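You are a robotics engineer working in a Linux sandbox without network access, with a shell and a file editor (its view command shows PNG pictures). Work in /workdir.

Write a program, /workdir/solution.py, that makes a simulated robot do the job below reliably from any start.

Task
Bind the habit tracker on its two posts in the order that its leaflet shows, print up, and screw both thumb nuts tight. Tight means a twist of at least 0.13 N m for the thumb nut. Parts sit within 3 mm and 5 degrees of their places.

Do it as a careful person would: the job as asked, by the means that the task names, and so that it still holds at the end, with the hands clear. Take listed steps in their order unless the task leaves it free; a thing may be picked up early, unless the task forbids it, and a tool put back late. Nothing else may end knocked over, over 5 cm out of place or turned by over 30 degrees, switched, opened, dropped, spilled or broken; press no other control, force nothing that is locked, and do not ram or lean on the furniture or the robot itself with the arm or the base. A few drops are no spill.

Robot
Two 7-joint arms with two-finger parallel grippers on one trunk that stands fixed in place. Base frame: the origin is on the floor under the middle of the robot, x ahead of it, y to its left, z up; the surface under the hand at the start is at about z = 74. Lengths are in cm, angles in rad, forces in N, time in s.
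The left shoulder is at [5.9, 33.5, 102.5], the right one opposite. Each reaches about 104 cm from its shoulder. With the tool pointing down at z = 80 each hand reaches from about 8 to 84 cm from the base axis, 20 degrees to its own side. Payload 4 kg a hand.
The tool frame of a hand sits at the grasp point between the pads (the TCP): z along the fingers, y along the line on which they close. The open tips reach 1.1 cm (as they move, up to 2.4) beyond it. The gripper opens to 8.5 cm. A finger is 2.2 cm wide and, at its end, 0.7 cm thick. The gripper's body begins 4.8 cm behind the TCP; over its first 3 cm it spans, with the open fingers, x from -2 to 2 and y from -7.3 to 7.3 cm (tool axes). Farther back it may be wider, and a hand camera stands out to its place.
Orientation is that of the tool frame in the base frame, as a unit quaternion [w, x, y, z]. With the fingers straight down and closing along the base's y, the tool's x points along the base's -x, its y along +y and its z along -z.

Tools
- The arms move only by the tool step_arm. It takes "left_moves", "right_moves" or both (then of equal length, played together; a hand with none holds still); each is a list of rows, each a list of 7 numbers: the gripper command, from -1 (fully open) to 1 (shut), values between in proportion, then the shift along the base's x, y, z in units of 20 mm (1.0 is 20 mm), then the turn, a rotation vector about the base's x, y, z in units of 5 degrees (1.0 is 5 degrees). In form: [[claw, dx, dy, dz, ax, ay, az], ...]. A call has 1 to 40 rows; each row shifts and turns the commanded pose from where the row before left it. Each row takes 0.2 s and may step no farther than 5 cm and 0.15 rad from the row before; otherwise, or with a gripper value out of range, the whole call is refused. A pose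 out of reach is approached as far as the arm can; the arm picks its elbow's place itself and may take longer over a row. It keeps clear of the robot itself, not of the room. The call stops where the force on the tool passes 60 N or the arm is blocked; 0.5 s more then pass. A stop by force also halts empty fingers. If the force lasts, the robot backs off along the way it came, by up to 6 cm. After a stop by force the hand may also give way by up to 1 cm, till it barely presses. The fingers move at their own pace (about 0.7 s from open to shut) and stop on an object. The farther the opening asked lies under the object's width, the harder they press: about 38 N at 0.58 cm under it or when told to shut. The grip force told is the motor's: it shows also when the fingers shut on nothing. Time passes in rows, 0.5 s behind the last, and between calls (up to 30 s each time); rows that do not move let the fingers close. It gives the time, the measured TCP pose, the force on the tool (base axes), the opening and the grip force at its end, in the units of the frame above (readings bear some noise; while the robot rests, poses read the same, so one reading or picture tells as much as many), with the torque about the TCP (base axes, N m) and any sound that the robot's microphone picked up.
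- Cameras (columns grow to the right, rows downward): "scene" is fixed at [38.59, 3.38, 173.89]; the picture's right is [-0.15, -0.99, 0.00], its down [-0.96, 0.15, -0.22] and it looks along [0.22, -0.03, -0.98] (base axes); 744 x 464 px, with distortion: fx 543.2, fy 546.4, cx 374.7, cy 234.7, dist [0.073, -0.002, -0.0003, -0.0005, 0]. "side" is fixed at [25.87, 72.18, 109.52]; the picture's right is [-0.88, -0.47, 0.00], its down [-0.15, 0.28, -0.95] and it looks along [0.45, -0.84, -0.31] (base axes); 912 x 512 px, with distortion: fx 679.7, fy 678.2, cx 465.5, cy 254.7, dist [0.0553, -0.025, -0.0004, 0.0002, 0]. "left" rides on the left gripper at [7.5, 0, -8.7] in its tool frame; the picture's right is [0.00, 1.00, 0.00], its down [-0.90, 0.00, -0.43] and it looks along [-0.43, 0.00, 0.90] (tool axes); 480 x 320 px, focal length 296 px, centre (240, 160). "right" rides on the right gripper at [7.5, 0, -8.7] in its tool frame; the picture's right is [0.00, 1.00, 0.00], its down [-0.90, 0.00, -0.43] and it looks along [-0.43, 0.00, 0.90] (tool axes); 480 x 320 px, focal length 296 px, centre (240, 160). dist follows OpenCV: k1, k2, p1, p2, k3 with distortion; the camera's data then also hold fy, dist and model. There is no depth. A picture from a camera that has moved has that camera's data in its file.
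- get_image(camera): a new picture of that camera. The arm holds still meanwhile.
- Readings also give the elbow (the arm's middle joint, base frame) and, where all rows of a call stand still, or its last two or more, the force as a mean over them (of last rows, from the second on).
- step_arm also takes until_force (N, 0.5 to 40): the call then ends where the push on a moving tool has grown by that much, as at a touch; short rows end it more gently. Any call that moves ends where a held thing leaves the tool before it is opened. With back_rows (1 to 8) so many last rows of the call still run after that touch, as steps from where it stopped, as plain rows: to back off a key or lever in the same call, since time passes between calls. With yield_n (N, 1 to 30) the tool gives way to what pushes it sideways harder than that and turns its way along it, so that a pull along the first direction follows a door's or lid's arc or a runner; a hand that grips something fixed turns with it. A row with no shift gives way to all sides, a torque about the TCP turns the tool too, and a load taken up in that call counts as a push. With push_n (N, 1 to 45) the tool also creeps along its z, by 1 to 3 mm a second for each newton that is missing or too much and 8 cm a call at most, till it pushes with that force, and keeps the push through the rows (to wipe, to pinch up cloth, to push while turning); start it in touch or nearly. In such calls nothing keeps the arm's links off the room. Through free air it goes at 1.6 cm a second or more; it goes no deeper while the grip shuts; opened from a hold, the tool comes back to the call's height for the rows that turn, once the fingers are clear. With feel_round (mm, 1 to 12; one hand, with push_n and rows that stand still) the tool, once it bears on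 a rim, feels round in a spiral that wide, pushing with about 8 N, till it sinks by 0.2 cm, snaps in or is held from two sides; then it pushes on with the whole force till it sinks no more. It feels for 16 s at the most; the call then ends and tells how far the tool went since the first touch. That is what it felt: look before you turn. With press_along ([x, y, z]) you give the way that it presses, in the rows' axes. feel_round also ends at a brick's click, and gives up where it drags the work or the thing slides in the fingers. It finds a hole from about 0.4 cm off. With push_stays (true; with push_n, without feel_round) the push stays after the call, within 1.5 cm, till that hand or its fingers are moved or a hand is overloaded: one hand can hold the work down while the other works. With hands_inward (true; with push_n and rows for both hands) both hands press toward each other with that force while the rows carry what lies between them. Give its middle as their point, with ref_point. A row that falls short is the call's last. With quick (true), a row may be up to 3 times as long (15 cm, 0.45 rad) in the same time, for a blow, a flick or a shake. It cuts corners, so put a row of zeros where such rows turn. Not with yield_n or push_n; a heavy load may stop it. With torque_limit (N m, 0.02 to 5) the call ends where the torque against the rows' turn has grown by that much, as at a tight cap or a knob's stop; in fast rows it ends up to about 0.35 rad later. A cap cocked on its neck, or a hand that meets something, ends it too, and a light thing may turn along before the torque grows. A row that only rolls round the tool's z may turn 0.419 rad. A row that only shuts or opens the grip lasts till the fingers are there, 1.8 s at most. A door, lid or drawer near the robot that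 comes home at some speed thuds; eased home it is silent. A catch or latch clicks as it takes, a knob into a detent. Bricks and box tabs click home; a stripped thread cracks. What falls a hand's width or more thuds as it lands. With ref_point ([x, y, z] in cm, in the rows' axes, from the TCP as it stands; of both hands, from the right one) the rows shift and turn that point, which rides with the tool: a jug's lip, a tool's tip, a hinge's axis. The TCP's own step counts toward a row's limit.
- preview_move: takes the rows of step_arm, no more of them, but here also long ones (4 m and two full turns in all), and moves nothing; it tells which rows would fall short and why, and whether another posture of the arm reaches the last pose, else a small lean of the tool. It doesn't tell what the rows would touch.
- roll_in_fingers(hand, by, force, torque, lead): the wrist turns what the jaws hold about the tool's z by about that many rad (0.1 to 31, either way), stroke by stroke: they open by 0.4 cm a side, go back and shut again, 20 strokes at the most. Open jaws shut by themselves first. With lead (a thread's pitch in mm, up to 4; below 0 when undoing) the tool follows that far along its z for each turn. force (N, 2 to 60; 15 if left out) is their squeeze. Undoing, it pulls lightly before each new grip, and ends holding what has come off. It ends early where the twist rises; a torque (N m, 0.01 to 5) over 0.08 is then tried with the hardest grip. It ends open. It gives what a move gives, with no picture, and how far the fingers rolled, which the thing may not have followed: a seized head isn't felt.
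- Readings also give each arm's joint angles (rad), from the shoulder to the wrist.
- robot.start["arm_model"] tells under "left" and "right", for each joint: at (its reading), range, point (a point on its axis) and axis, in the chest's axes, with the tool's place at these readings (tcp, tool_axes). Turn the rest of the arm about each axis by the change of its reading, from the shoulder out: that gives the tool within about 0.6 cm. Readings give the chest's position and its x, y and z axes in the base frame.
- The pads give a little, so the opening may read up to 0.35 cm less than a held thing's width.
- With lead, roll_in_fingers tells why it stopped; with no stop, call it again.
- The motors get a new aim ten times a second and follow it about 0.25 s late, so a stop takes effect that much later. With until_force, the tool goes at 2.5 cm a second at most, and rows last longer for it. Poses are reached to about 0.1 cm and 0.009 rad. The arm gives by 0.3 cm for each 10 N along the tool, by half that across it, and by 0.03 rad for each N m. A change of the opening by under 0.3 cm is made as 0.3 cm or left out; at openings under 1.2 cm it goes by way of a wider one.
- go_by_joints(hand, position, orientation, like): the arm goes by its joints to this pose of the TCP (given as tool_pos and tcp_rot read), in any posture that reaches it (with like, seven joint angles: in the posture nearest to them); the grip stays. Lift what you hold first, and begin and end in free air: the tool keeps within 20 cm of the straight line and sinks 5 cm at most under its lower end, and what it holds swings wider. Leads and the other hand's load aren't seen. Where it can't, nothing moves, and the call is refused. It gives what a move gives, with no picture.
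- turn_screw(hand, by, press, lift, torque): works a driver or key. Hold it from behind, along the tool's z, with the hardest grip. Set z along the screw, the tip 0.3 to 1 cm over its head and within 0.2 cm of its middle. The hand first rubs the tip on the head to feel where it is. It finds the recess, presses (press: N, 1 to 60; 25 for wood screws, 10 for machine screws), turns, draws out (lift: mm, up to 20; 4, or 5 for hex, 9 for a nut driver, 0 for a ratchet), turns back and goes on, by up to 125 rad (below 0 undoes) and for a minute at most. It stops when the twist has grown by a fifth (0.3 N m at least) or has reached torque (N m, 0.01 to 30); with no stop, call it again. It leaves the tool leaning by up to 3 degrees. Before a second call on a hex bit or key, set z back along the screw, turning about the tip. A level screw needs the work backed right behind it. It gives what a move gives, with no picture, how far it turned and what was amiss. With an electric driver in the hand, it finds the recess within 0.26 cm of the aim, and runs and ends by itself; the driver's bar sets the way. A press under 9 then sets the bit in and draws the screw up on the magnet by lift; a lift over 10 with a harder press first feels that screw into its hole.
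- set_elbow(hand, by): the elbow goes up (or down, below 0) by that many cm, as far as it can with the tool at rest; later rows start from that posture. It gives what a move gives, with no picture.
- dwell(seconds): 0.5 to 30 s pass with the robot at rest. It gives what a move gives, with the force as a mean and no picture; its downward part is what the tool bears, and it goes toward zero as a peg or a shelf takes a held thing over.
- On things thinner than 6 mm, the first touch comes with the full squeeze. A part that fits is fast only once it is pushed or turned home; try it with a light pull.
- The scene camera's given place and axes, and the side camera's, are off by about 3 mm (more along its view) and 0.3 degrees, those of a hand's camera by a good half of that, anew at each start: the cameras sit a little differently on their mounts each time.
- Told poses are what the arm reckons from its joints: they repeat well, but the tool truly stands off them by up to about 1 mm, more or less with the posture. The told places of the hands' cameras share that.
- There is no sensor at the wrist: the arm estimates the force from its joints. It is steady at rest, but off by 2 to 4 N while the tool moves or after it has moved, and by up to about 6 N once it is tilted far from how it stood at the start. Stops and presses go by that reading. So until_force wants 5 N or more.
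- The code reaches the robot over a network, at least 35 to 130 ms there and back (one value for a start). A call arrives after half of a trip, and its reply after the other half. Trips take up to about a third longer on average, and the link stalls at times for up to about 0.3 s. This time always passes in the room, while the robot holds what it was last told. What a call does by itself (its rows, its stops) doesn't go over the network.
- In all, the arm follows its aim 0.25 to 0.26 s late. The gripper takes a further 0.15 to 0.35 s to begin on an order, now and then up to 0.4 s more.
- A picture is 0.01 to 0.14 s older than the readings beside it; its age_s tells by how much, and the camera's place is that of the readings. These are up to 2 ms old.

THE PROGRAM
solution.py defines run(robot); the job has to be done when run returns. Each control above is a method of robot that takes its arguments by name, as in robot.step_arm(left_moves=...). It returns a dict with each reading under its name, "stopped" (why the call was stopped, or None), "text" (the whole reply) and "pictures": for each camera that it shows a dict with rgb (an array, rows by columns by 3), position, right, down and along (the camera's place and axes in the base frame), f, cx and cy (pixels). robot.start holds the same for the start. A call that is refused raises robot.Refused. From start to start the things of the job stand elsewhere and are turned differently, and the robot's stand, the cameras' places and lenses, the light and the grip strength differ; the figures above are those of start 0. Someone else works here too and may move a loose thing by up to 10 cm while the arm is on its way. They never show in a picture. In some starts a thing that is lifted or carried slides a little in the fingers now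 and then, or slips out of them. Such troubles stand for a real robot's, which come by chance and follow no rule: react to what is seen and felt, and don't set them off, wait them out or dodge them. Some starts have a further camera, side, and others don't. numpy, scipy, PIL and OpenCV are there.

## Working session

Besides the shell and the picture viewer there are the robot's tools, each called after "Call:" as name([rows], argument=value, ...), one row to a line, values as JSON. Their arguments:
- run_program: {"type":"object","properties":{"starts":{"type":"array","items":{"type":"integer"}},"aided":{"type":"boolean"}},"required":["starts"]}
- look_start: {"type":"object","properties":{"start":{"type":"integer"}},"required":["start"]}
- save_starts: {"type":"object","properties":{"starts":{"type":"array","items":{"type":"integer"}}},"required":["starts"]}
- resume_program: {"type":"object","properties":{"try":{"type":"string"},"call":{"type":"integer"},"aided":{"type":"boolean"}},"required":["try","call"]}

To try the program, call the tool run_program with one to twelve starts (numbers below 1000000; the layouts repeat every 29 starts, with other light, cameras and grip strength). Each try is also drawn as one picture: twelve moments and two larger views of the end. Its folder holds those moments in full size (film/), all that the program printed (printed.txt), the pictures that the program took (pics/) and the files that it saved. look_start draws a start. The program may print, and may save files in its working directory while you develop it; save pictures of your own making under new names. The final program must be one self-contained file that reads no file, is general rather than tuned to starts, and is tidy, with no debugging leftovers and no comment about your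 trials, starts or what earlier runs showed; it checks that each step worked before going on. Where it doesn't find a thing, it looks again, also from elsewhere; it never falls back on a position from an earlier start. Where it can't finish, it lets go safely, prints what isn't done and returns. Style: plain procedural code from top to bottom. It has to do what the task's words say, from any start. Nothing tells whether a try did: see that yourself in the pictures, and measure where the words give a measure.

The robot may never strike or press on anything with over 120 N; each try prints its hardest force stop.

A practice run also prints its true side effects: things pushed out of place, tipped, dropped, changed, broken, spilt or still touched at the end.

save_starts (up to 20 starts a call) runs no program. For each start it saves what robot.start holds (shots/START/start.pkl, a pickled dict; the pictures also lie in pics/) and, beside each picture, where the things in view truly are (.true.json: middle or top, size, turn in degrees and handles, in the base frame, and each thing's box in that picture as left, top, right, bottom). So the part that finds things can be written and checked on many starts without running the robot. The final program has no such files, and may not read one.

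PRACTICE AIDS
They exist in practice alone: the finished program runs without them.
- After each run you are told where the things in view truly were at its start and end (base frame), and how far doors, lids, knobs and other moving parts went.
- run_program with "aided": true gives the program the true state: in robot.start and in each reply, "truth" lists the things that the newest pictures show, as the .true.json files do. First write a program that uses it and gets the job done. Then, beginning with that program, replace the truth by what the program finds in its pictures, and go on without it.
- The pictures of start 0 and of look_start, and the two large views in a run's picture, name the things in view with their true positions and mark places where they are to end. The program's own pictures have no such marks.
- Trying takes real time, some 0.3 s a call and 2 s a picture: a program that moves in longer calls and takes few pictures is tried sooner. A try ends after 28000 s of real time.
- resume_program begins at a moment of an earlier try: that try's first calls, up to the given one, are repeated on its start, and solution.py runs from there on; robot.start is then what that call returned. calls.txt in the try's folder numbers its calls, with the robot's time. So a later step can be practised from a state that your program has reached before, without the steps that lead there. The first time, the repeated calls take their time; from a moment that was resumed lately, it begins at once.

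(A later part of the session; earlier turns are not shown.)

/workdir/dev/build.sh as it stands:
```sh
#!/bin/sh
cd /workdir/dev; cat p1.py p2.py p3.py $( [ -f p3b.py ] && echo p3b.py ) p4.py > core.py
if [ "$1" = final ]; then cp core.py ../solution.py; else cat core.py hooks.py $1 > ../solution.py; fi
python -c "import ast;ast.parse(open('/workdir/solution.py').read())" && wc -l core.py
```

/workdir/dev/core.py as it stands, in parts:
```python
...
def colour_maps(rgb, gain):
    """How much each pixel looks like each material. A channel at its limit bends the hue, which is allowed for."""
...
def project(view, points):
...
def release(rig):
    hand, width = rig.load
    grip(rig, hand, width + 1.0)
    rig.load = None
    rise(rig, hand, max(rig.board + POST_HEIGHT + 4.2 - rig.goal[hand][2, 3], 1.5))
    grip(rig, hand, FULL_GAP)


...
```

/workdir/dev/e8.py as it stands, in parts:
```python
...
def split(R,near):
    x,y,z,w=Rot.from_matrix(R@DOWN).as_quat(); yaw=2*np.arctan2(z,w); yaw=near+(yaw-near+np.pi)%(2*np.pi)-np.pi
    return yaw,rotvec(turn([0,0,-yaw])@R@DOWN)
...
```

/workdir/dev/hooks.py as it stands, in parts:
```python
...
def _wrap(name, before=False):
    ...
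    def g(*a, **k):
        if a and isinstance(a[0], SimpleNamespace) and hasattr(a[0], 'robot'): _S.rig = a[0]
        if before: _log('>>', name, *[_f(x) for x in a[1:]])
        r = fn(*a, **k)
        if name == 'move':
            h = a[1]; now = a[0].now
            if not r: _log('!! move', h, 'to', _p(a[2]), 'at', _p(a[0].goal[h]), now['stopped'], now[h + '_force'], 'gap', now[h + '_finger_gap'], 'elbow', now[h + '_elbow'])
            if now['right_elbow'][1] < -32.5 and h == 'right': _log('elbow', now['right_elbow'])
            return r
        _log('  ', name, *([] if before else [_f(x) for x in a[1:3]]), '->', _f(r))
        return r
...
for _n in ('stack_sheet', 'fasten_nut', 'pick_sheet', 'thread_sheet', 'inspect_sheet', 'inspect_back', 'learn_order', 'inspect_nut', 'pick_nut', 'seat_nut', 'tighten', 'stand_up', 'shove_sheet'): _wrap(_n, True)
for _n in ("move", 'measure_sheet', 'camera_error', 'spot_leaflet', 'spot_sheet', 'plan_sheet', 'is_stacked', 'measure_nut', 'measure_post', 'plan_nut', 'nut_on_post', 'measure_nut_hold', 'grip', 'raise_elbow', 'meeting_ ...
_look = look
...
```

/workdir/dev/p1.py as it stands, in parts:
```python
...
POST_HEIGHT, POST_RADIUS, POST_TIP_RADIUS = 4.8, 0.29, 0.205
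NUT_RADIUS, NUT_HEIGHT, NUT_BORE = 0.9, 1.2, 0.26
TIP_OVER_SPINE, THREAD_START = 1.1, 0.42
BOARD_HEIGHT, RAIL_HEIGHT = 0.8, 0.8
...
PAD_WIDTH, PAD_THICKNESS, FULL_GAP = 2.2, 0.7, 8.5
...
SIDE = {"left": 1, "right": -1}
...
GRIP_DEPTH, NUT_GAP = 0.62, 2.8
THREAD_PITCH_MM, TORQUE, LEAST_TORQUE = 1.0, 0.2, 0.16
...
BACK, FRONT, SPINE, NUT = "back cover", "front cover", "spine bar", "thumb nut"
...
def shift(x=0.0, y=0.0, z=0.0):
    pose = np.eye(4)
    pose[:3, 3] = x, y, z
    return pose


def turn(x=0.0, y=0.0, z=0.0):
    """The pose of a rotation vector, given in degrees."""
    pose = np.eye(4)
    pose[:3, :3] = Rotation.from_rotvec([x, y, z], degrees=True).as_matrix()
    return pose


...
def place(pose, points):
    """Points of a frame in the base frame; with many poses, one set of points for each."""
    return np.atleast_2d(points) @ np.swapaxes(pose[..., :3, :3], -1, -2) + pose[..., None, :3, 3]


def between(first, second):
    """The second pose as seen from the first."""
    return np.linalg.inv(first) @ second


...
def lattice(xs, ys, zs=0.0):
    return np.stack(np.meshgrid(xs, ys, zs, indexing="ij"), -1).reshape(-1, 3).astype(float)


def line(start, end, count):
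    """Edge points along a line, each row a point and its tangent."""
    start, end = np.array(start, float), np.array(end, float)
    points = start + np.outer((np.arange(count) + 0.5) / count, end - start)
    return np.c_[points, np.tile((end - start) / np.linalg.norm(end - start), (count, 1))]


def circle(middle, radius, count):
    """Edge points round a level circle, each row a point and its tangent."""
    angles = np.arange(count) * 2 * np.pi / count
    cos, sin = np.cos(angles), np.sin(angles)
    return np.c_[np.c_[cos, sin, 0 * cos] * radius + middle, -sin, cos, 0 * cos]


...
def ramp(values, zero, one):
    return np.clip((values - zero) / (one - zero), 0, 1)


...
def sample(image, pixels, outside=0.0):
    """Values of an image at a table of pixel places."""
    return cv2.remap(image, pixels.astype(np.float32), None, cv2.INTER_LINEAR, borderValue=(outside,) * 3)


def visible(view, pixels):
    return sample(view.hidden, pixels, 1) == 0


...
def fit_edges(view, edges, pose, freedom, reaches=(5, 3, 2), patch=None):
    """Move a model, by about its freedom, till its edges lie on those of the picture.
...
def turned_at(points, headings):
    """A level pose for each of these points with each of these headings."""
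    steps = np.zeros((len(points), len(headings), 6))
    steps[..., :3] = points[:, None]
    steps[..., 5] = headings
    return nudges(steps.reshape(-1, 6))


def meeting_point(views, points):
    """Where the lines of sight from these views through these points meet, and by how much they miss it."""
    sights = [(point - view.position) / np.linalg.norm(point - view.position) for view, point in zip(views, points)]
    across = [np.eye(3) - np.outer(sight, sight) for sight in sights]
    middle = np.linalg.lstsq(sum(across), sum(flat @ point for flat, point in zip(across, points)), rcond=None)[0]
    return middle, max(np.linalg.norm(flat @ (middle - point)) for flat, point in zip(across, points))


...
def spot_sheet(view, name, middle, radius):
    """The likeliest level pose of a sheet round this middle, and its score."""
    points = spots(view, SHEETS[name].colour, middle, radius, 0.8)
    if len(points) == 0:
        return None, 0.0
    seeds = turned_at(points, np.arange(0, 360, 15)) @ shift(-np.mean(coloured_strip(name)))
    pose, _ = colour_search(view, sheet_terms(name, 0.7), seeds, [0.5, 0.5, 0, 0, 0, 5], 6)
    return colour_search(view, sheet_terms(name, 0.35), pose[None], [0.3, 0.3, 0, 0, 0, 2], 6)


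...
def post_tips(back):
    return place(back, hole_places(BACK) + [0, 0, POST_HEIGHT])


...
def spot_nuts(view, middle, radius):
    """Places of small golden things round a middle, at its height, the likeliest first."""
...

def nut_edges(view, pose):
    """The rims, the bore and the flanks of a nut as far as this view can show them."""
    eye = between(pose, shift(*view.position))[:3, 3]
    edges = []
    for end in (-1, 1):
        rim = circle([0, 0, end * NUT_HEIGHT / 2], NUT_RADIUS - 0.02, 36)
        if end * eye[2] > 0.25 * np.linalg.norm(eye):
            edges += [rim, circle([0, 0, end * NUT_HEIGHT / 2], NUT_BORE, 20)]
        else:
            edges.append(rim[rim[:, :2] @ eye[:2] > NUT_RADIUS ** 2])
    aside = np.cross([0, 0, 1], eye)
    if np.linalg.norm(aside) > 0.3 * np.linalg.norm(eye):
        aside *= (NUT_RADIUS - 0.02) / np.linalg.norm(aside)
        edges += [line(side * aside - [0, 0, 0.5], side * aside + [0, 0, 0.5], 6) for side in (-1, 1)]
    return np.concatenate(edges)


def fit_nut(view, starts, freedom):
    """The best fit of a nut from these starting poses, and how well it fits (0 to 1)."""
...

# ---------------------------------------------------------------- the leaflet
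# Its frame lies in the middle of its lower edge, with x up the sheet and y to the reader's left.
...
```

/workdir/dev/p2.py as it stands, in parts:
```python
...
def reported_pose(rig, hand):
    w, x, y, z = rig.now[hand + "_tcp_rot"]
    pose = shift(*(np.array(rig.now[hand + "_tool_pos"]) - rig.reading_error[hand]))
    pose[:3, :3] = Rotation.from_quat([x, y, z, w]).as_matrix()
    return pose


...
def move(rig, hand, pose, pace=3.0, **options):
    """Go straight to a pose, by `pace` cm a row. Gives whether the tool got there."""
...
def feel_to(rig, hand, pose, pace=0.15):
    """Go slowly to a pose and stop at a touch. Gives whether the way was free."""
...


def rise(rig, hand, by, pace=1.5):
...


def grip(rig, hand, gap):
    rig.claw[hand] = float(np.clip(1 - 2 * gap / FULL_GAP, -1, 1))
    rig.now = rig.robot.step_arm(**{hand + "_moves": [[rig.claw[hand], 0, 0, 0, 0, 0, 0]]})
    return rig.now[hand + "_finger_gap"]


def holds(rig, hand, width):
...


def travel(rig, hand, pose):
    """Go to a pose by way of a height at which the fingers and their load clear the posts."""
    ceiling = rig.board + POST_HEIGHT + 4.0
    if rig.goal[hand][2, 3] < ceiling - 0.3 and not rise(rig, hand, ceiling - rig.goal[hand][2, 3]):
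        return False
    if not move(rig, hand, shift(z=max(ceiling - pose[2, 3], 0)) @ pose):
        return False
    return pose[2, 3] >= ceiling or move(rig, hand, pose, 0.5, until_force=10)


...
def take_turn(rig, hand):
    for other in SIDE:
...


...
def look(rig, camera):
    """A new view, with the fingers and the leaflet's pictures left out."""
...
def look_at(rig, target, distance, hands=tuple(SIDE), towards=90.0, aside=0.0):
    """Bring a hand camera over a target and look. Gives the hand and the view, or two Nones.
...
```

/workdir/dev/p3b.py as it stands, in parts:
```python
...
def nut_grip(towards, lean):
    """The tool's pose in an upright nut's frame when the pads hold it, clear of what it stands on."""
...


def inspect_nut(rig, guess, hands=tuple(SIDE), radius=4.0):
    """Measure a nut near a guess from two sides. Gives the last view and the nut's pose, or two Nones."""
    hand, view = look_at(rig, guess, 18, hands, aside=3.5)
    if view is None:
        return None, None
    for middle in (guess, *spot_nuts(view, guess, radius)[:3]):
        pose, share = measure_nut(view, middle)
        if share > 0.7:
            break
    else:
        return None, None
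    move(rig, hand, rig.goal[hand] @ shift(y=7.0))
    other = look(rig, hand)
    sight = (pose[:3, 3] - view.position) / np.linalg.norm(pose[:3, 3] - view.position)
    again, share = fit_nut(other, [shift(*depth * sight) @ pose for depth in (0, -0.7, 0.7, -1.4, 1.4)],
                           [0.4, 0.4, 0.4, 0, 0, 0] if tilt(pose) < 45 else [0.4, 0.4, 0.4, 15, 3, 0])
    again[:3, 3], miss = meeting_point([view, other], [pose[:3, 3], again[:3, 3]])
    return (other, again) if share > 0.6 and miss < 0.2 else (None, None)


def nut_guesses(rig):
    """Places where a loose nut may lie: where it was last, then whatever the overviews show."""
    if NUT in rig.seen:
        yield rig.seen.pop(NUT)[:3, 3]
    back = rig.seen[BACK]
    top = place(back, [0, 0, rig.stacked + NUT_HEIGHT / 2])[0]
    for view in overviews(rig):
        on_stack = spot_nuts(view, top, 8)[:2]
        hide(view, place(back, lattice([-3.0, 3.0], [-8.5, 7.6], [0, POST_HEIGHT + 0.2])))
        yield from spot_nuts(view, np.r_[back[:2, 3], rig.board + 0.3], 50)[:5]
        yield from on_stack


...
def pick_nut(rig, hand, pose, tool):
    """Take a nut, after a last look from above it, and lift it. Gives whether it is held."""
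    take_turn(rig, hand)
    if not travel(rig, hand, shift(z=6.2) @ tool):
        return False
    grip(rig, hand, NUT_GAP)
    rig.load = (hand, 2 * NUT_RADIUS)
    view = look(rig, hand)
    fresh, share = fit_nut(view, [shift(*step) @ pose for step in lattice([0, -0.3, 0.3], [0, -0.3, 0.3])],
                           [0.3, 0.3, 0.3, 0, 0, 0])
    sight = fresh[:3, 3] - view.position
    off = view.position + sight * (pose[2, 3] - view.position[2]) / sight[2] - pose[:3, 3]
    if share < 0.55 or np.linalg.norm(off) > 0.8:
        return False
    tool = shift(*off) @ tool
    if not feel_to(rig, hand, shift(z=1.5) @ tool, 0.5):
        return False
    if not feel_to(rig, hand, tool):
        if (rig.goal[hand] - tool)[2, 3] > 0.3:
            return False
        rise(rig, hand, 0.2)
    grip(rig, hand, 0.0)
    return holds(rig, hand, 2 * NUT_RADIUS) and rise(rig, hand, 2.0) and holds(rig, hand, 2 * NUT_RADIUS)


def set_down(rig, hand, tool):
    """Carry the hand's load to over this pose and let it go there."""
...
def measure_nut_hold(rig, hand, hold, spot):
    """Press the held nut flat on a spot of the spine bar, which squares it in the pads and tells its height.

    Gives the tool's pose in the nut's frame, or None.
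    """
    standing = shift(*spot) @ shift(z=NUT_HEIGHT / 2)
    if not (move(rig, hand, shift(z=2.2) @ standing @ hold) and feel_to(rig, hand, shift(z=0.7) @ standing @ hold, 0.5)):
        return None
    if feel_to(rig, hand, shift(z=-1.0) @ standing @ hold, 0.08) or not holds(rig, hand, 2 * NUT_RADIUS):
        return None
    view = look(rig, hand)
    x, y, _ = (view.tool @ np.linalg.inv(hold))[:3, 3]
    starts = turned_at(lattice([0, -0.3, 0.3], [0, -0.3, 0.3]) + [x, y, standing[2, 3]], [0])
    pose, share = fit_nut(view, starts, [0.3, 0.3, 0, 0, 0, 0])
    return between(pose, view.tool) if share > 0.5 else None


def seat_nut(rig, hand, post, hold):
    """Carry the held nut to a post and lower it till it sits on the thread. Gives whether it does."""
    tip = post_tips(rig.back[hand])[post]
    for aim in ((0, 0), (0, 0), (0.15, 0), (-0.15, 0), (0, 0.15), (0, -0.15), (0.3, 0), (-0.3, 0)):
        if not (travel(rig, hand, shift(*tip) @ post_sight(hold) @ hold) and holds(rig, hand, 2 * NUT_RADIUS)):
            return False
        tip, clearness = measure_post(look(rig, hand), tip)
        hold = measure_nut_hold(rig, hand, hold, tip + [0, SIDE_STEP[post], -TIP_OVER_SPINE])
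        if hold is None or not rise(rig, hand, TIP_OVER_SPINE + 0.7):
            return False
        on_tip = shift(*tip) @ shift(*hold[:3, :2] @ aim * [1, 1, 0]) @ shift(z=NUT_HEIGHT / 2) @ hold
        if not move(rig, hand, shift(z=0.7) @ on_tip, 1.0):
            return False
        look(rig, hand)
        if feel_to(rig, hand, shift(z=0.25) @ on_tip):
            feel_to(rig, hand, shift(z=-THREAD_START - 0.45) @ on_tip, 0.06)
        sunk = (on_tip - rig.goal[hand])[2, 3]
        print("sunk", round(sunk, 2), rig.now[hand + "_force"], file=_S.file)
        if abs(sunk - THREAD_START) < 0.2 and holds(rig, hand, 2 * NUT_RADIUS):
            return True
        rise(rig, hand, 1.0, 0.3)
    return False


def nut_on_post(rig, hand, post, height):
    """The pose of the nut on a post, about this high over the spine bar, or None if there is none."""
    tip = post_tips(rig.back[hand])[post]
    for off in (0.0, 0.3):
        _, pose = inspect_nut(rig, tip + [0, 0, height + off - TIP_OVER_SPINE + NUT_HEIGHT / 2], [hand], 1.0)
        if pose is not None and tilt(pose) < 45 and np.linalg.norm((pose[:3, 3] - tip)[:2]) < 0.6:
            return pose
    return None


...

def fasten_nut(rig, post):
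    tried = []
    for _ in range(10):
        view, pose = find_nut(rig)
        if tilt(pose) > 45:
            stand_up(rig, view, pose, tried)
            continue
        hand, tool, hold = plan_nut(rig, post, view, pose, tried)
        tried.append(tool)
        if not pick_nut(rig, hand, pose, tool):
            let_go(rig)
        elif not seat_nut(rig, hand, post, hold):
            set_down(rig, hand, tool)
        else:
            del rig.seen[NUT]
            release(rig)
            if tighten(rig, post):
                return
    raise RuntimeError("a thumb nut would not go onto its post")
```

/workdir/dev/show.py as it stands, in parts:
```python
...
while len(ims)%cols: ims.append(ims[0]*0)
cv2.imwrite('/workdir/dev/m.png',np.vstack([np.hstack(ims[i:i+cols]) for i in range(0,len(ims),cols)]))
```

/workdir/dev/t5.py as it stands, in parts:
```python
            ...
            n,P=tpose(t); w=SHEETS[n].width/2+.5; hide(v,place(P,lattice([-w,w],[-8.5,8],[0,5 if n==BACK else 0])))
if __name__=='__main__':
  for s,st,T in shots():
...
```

```bash
cd /workdir/dev; cat > vs.py <<'E'
# usage: vs.py RUN COLS SCALE N[:x,y,z,halfpx] ...
import sys,pickle,glob,cv2,numpy as np
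from types import SimpleNamespace
import core
def load(run,n):
    f=glob.glob(f'/workdir/runs/{run}*/v{int(n):03d}_*.pkl')[0]; return loadf(f)
def loadf(f):
    r=pickle.load(open(f,'rb'))
    v=SimpleNamespace(**r['view']); v.rgb=r['rgb'].astype(np.float32); v.maps=core.colour_maps(v.rgb,v.gain)
    v.hidden=np.unpackbits(r['hidden'])[:v.rgb.shape[0]*v.rgb.shape[1]].reshape(v.rgb.shape[:2]).copy(); r['v']=v; r['f']=f
    return r
def mont(ims,cols):
    while len(ims)%cols: ims.append(ims[0]*0)
    cv2.imwrite('/workdir/dev/m.png',np.vstack([np.hstack(ims[i:i+cols]) for i in range(0,len(ims),cols)]))
def crop(v,p,half,size,im=None):
    u=core.project(v,np.array(p,float)); k=size/(2*half)
    M=np.array([[k,0,size/2-k*u[0]],[0,k,size/2-k*u[1]]])
    return cv2.warpAffine((v.rgb if im is None else im).astype(np.uint8)[...,::-1],M,(size,size),flags=cv2.INTER_CUBIC),M
if __name__=='__main__':
    run=sys.argv[1]; cols=int(sys.argv[2]); sc=float(sys.argv[3]); ims=[]
    for a in sys.argv[4:]:
        n,*c=a.split(':'); rr=run
        if '/' in n: rr,n=n.split('/')
        r=load(rr,n)
        if c:
            c=list(map(float,c[0].split(','))); im=np.zeros((int(320*sc),int(480*sc),3),np.uint8); im[:,:int(320*sc)]=crop(r['v'],c[:3],c[3],int(320*sc))[0]
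            if all(':' in x for x in sys.argv[4:]): im=im[:,:int(320*sc)].copy()
        else: im=cv2.resize(r['rgb'][...,::-1],(int(480*sc),int(320*sc)),interpolation=cv2.INTER_AREA if sc<1 else cv2.INTER_CUBIC)
        cv2.putText(im,n,(5,18),0,0.55,(0,0,255),2); ims.append(im)
    mont(ims,cols)
E
P=69.9,-7.4,80.1,50; python vs.py 014 4 1.0 5:$P 6:70,-4.4,79.4,50 7:$P 8:$P 10:$P 15:$P 20:73.7,-6.5,75.4,50 2:74.9,-1.2,75.4,50 && echo ok
```

```text
ok
```

View /workdir/dev/m.png

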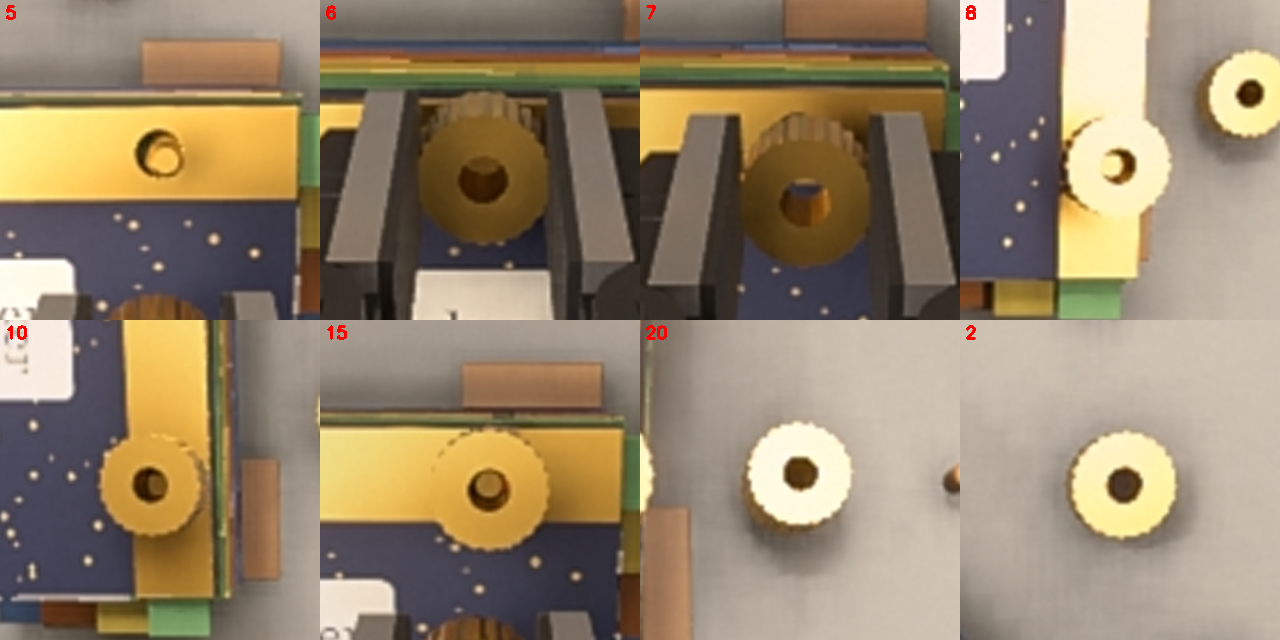

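```bash
cd /workdir/dev; python - <<'E'
s=open('p1.py').read()
old=s[s.index('def nut_edges('):s.index('# ---------------------------------------------------------------- the leaflet')]
new='''def measure_upright_nut(view, middle, radius):
    """The pose of an upright nut near this middle, at its height, and how clearly its face shows (0 to 1)."""
    spokes = circle([0, 0, 0], 1, 24)[:, :3]
    rings = np.concatenate([spokes * r for r in (NUT_BORE - 0.08, NUT_BORE + 0.1, NUT_RADIUS - 0.14, NUT_RADIUS + 0.08)])
    for span, pitch in ((radius, 0.07), (0.1, 0.02)):
        steps = np.arange(-span, span + pitch / 2, pitch)
        places = lattice(steps, steps) + middle
        pixels = project(view, places[:, None] + rings + [0, 0, NUT_HEIGHT / 2])
        colours = sample(view.rgb, pixels).reshape(len(places), 4, -1, 3)
        face = np.linalg.norm(colours[:, 1:3], axis=3).mean((1, 2), keepdims=True) + 20
        bore, blots, rim = np.tanh(np.linalg.norm(np.diff(colours, axis=1), axis=3) / face / 0.25).transpose(1, 0, 2)
        brass = np.maximum(ramp(sample(view.maps["golden"], pixels), 0.05, 0.15),
                           ramp(colours[..., :2].min(3), 235, 250).reshape(len(places), -1))
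        clearness = ((0.6 * bore + 0.4 * rim - 0.5 * blots).mean(1) * brass[:, len(spokes):-len(spokes)].mean(1)
                     * visible(view, pixels)[:, :2 * len(spokes)].mean(1))
        middle = places[np.argmax(clearness)]
    pose, _ = fit_edges(view, np.r_[circle([0, 0, NUT_HEIGHT / 2], NUT_BORE, 32), circle([0, 0, NUT_HEIGHT / 2], NUT_RADIUS - 0.02, 32)],
                        shift(*middle), [0.05, 0.05, 0, 0, 0, 0], (2,))
    return pose, clearness.max(), middle


'''+old
s=s.replace(old,new).replace("0.9, 1.2, 0.26","0.9, 1.2, 0.32")
open('p1.py','w').write(s)
E
./build.sh
cat > t6.py <<'E'
import sys,glob,time
from vs import *; from core import *
rows=[];ims=[]
for f in sorted(sum([glob.glob(f'/workdir/runs/{p}*/v*_[lr]*.pkl') for p in sys.argv[1:]],[])):
    r=loadf(f); v=r['v']
    for x in r['truth'] or []:
        if 'nut' not in x['name'] or x['tilt']>8: continue
        c=np.array(x['centre']); d=np.linalg.norm(c-v.position); u=project(v,c+[0,0,.6])
        if d>24 or not(15<u[0]<465 and 15<u[1]<305) or v.hidden[int(u[1]),int(u[0])]: continue
        t=time.time(); p,s,m=measure_upright_nut(v,c+[.2,-.2,0],1.5); t=time.time()-t
        ang=np.degrees(np.arccos((v.position-c)[2]/d)); e=(p[:3,3]-c)[:2]
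        kind='post' if 79.2<c[2]<80.5 and r['state']['load'] is None else 'ground' if c[2]<76 else 'hand'
        rows.append((kind,s,np.linalg.norm(e),np.linalg.norm(m-p[:3,3]),ang))
        im,M=crop(v,c+[0,0,.6],1.6*296/d,120)
        for q in project(v,place(p,np.r_[circle([0,0,.6],.32,10),circle([0,0,.6],.9,16)][:,:3])): cv2.circle(im,tuple(np.round(M@np.r_[q,1]).astype(int).tolist()),1,(255,0,0),-1)
        cv2.putText(im,'%s %.2f'%(f.split('/')[-1][1:4],s),(2,12),0,.42,(0,0,255),1); ims.append((s-2*(np.linalg.norm(e)>.25),im))
for k in ('ground','post','hand'):
    a=np.array([r[1:] for r in rows if r[0]==k])
    if len(a): print(k,len(a),'score pct',np.percentile(a[:,0],[0,5,25,50]).round(2),'err',np.percentile(a[:,1],[50,95,100]).round(2),'refine',np.percentile(a[:,2],[50,95]).round(3))
print(t); ims.sort(key=lambda x:x[0]); mont([x[1] for x in ims[:36]],12)
E
python t6.py 014 013
```

```text
1367 core.py
ground 53 score pct [0.13 0.14 0.81 0.88] err [0.1  0.71 0.73] refine [0.021 0.047]
post 27 score pct [0.39 0.59 0.77 0.84] err [0.11 0.16 0.19] refine [0.027 0.051]
hand 81 score pct [0.31 0.58 0.66 0.68] err [0.11 0.51 1.73] refine [0.03  0.069]
0.028248071670532227
```

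View /workdir/dev/m.png

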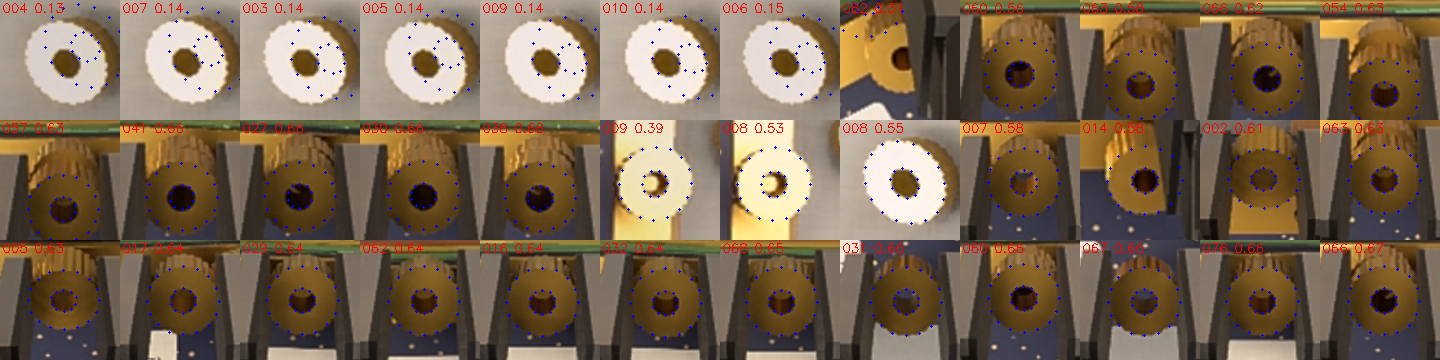

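```bash
cd /workdir/dev; python - <<'E'
s=open('p1.py').read()
a=s.index('def measure_upright_nut('); b=s.index('# ---------------------------------------------------------------- the leaflet')
new='''def measure_upright_nut(view, middle, radius):
    """The pose of an upright nut round this middle, at its height, and how clearly its face shows (0 to 1)."""
    top = [0, 0, NUT_HEIGHT / 2]
    radii = NUT_BORE - 0.08, NUT_BORE + 0.1, NUT_RADIUS - 0.14, NUT_RADIUS + 0.08
    rings = np.concatenate([circle(top, r, 24)[:, :3] for r in radii])
    for span, pitch in ((radius, 0.07), (0.1, 0.02)):
        steps = np.arange(-span, span + pitch / 2, pitch)
        places = lattice(steps, steps) + middle
        pixels = project(view, places[:, None] + rings)
        colours = sample(view.rgb, pixels).reshape(len(places), len(radii), -1, 3)
        light = np.linalg.norm(colours[:, 1:3], axis=3).mean((1, 2), keepdims=True) + 20
        bore, blots, rim = np.tanh(4 * np.linalg.norm(np.diff(colours, axis=1), axis=3) / light).mean(2).T
        golden = ramp(sample(view.maps["golden"], pixels), 0.05, 0.15).reshape(colours.shape[:3]).mean(2)
        in_sight = visible(view, pixels).reshape(colours.shape[:3]).mean(2)
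        clearness = (0.6 * bore + 0.4 * rim - 0.5 * blots) * golden[:, :3].max(1) * in_sight[:, :2].mean(1)
        middle = places[np.argmax(clearness)]
    edges = np.r_[circle(top, NUT_BORE, 32), circle(top, NUT_RADIUS - 0.02, 32)]
    return fit_edges(view, edges, shift(*middle), [0.05, 0.05, 0, 0, 0, 0], (2,))[0], clearness.max()


def lying_nut_edges(view, pose):
    """The rims, the bore and the flanks of a nut as far as this view can show them."""
    eye = between(pose, shift(*view.position))[:3, 3]
    aside = np.cross([0, 0, 1], eye)
    aside *= (NUT_RADIUS - 0.02) / np.linalg.norm(aside)
    edges = [line(side * aside - [0, 0, 0.5], side * aside + [0, 0, 0.5], 6) for side in (-1, 1)]
    for end in (-1, 1):
        rim = circle([0, 0, end * NUT_HEIGHT / 2], NUT_RADIUS - 0.02, 36)
        if end * eye[2] > 0.25 * np.linalg.norm(eye):
            edges += [rim, circle([0, 0, end * NUT_HEIGHT / 2], NUT_BORE, 20)]
        else:
            edges.append(rim[rim[:, :2] @ eye[:2] > NUT_RADIUS ** 2])
    return np.concatenate(edges)


def measure_lying_nut(view, middle, radius):
    """The pose of a nut on its side round this middle, and how well it fits (0 to 1)."""
    best, best_share = shift(*middle), 0.0
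    body = np.concatenate([circle([0, 0, z], 0.6, 12)[:, :3] for z in (-0.5, 0, 0.5)])
    for spot in spot_nuts(view, middle, radius + 2)[:2]:
        for pose in turned_at(spot + np.r_[[[0, 0, 0]], circle([0, 0, 0], 0.35, 4)[:, :3]], np.arange(0, 180, 22.5)) @ turn(y=90):
            for reaches in ((6, 4), (3, 2)):
                pose, share = fit_edges(view, lying_nut_edges(view, pose), pose, [0.4, 0.4, 0.4, 15, 3, 0], reaches)
            golden = sample(view.maps["golden"], project(view, place(pose, body))[None])
            if share > best_share and np.median(golden) > 0.15 and np.linalg.norm(pose[:3, 3] - middle) < radius + 1:
                best, best_share = pose, share
    return best, best_share


def measure_nut(view, middle, radius):
    """The pose of a loose nut round this middle, upright or on its side, or None."""
    pose, clearness = measure_upright_nut(view, middle, radius)
    if clearness > 0.55:
        return pose
    pose, share = measure_lying_nut(view, middle, radius)
    return pose if share > 0.7 else None


'''
s=s[:a]+new+s[b:]; open('p1.py','w').write(s)

s=open('p3b.py').read()
a=s.index('def inspect_nut('); b=s.index('def nut_guesses(')
s=s[:a]+'''def inspect_nut(rig, guess):
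    """Measure a nut near a guess from two sides. Gives the last view and the nut's pose, or two Nones."""
    hand, first = look_at(rig, guess, 19, aside=3.5)
    rough = None if first is None else measure_nut(first, guess, 3.0)
    if rough is None:
        return None, None
    move(rig, hand, rig.goal[hand] @ shift(y=7.0))
    second = look(rig, hand)
    pose = measure_nut(second, rough[:3, 3], 1.6)
    if pose is None:
        return None, None
    pose[:3, 3], miss = meeting_point([first, second], [rough[:3, 3], pose[:3, 3]])
    return (second, pose) if miss < 0.25 and pose[2, 3] > rig.board - BOARD_HEIGHT else (None, None)


'''+s[b:]
a=s.index('    fresh, share = fit_nut(view, [shift(*step)'); b=s.index('    tool = shift(*off) @ tool')
s=s[:a]+'''    fresh = measure_nut(view, pose[:3, 3], 0.8)
    if fresh is None:
        return False
    sight = fresh[:3, 3] - view.position
    off = view.position + sight * (pose[2, 3] - view.position[2]) / sight[2] - pose[:3, 3]
'''+s[b:]
a=s.index('    starts = turned_at(lattice([0, -0.3'); b=s.index('def seat_nut(')
s=s[:a]+'''    pose, clearness = measure_upright_nut(view, np.array([x, y, standing[2, 3]]), 0.7)
    return between(pose, view.tool) if clearness > 0.35 else None


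'''+s[b:]
a=s.index('def nut_on_post('); b=s.index('def fasten_nut(')
s=s[:a]+'''def nut_on_post(rig, hand, guess):
    """The middle of a nut on a post, seen from opposite sides as the hand turns over it, or None."""
    views, places = [], []
    for towards in 180 * SIDE[hand] + np.array([-90, 90]):
        if not travel(rig, hand, shift(*guess) @ shift(z=2.3) @ nut_grip(towards, 0)):
            return None
        views.append(look(rig, hand))
        pose, clearness = measure_upright_nut(views[-1], guess, 0.9)
        places.append(pose[:3, 3])
        if clearness < 0.35:
            return None
    middle, miss = meeting_point(views, places)
    return middle if miss < 0.15 and abs(middle[2] - guess[2]) < 1.0 else None


def tighten(rig, post, tip):
    """Screw down the nut that sits on the post with this tip till it is tight. Gives False if none is there."""
    hand = min(SIDE, key=lambda hand: np.linalg.norm(tip - rig.shoulder[hand]))
    take_turn(rig, hand)
    hold = nut_grip(180 * SIDE[hand] + 90, 0)
    start = post_tips(rig.back[hand])[post][2] - THREAD_START + NUT_HEIGHT / 2
    end = start + THREAD_START - TIP_OVER_SPINE
    middle, twisted = np.r_[tip[:2], start], False
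    for torque in (TORQUE, TORQUE, TORQUE, LEAST_TORQUE, LEAST_TORQUE, None):
        seen = nut_on_post(rig, hand, middle)
        if seen is not None:
            middle = seen
            if twisted and seen[2] < end + 0.35:
                return True
        if torque is None:
            break
        tool = shift(*middle[:2], np.clip(middle[2], end + 0.1, start + 0.1)) @ hold
        grip(rig, hand, NUT_GAP)
        if travel(rig, hand, shift(z=2.3) @ tool) and feel_to(rig, hand, shift(z=1.2) @ tool) and feel_to(rig, hand, tool):
            grip(rig, hand, 2 * NUT_RADIUS - 0.4)
            if not holds(rig, hand, 2 * NUT_RADIUS):
                rig.load = (hand, 2 * NUT_RADIUS)
                release(rig)
                return False
            twisted = roll_down(rig, hand, torque, end + hold[2, 3] - 0.2)
            middle[2] = end
        rise(rig, hand, 2.3)
    raise RuntimeError("a thumb nut would not come tight")


def roll_down(rig, hand, torque, lowest):
    """Roll the nut between the fingers down its thread, the tool no lower than given. Gives whether it took the torque."""
    for _ in range(3):
        rig.now = rig.robot.roll_in_fingers(hand=hand, by=31, force=20, torque=torque, lead=THREAD_PITCH_MM)
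        rig.goal[hand] = reported_pose(rig, hand)
        if rig.now["stopped"] or rig.goal[hand][2, 3] < lowest:
            break
    rig.claw[hand] = claw_for(NUT_GAP)
    return "torque asked for" in (rig.now["stopped"] or "")


'''+s[b:]
s=s.replace('''    """Carry the held nut to a post and lower it till it sits on the thread. Gives whether it does."""''','''    """Carry the held nut to a post and lower it till it sits on the thread. Gives the post's tip then, else None."""''')
a=s.index('def seat_nut('); b=s.index('def nut_on_post(')
s=s[:a]+s[a:b].replace('return False','return None').replace('return True','return tip')+s[b:]
s=s.replace('''        elif not seat_nut(rig, hand, post, hold):
            set_down(rig, hand, tool)
        else:
            del rig.seen[NUT]
            release(rig)
            if tighten(rig, post):
                return
''','''            continue
        tip = seat_nut(rig, hand, post, hold)
        if tip is None:
            set_down(rig, hand, tool)
            continue
        del rig.seen[NUT]
        release(rig)
        if tighten(rig, post, tip):
            return
''')
open('p3b.py','w').write(s)
s=open('p2.py').read()
s=s.replace('''def grip(rig, hand, gap):
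    rig.claw[hand] = float(np.clip(1 - 2 * gap / FULL_GAP, -1, 1))
''','''def claw_for(gap):
    return float(np.clip(1 - 2 * gap / FULL_GAP, -1, 1))


def grip(rig, hand, gap):
    rig.claw[hand] = claw_for(gap)
''')
open('p2.py','w').write(s)
s=open('hooks.py').read()
s=s.replace("'fit_nut_'","'measure_upright_nut', 'measure_lying_nut'").replace("'measure_nut', ","").replace("now['stopped'], now[h + '_force']","(now['stopped'] or '')[-150:].replace('the force on the tool changed by as much as was asked','TOUCH').split('; the commanded')[0], now[h + '_force']")
open('hooks.py','w').write(s)
E
./build.sh x2.py; sed -i 's/p,s,m=measure_upright_nut(v,c+\[.2,-.2,0\],1.5);/p,s=measure_upright_nut(v,c+[.2,-.2,0],1.5); m=p[:3,3];/' t6.py; python t6.py 014 013; ls ../runs/014_start0/film | head -20
```

```text
1376 core.py
ground 53 score pct [0.83 0.86 0.9  0.92] err [0.1  0.13 0.14] refine [0. 0.]
post 27 score pct [0.72 0.74 0.77 0.84] err [0.11 0.16 0.19] refine [0. 0.]
hand 81 score pct [0.34 0.61 0.66 0.68] err [0.11 0.51 1.73] refine [0. 0.]
0.02595663070678711
00_413s.png
01_435s.png
02_484s.png
03_510s.png
04_571s.png
05_602s.png
06_669s.png
07_705s.png
08_781s.png
09_823s.png
10_914s.png
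11_942s.png
```

Call:
resume_program(try="012_start0", call=292, aided=true)

```text
start 0: the program ran to its end; ended at 1064 s after 210 calls; force stops 0; side effects: none; picture: runs/015_start0/film.png
truly, at the start (base frame, cm): blue page block middle [67.8, 18.6, 75.9], turned -90.0 degrees; blue tab card middle [59.0, -23.8, 75.7], turned -90.0 degrees; orange page block middle [50.2, 18.6, 75.9], turned -90.0 degrees; orange tab card middle [76.6, -23.8, 75.7], turned -90.0 degrees; yellow page block middle [76.6, 18.6, 75.9], turned -90.0 degrees; yellow tab card middle [50.2, -23.8, 75.7], turned -90.0 degrees; green page block middle [59.0, 18.6, 75.9], turned -90.0 degrees; green tab card middle [67.8, -23.8, 75.7], turned -90.0 degrees; starry front cover middle [50.9, -2.4, 75.7], turned -90.0 degrees; spine bar middle [58.4, -2.4, 75.7], turned -90.0 degrees; thumb nut middle [74.9, -1.2, 75.4], turned 89.0 degrees; thumb nut middle [73.7, -5.9, 75.4], turned -80.0 degrees; binding project board middle [63.4, -2.4, 74.8], turned -90.0 degrees; tracker back cover middle [67.9, -2.4, 77.3], turned -90.0 degrees
truly, at the end (base frame, cm): blue page block middle [67.9, -2.4, 75.5], turned -90.0 degrees; blue tab card middle [67.9, -2.8, 75.9], turned -90.0 degrees; orange page block middle [67.9, -2.4, 76.3], turned -90.0 degrees; orange tab card middle [67.8, -2.8, 76.7], turned -90.0 degrees; yellow page block middle [67.9, -2.4, 77.1], turned -90.0 degrees; yellow tab card middle [67.9, -2.9, 77.5], turned -90.0 degrees; green page block middle [67.9, -2.4, 77.9], turned -90.0 degrees; green tab card middle [67.8, -2.8, 78.3], turned -90.0 degrees; starry front cover middle [67.8, -2.3, 78.6], turned -90.0 degrees; spine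 bar middle [69.9, -2.4, 78.9], turned -90.0 degrees; thumb nut middle [69.9, -7.4, 79.5], turned 43.0 degrees; thumb nut middle [69.9, 2.6, 79.7], turned -83.0 degrees; binding project board middle [63.4, -2.4, 74.8], turned -90.0 degrees; tracker back cover middle [67.9, -2.3, 77.5], turned -90.0 degrees
```

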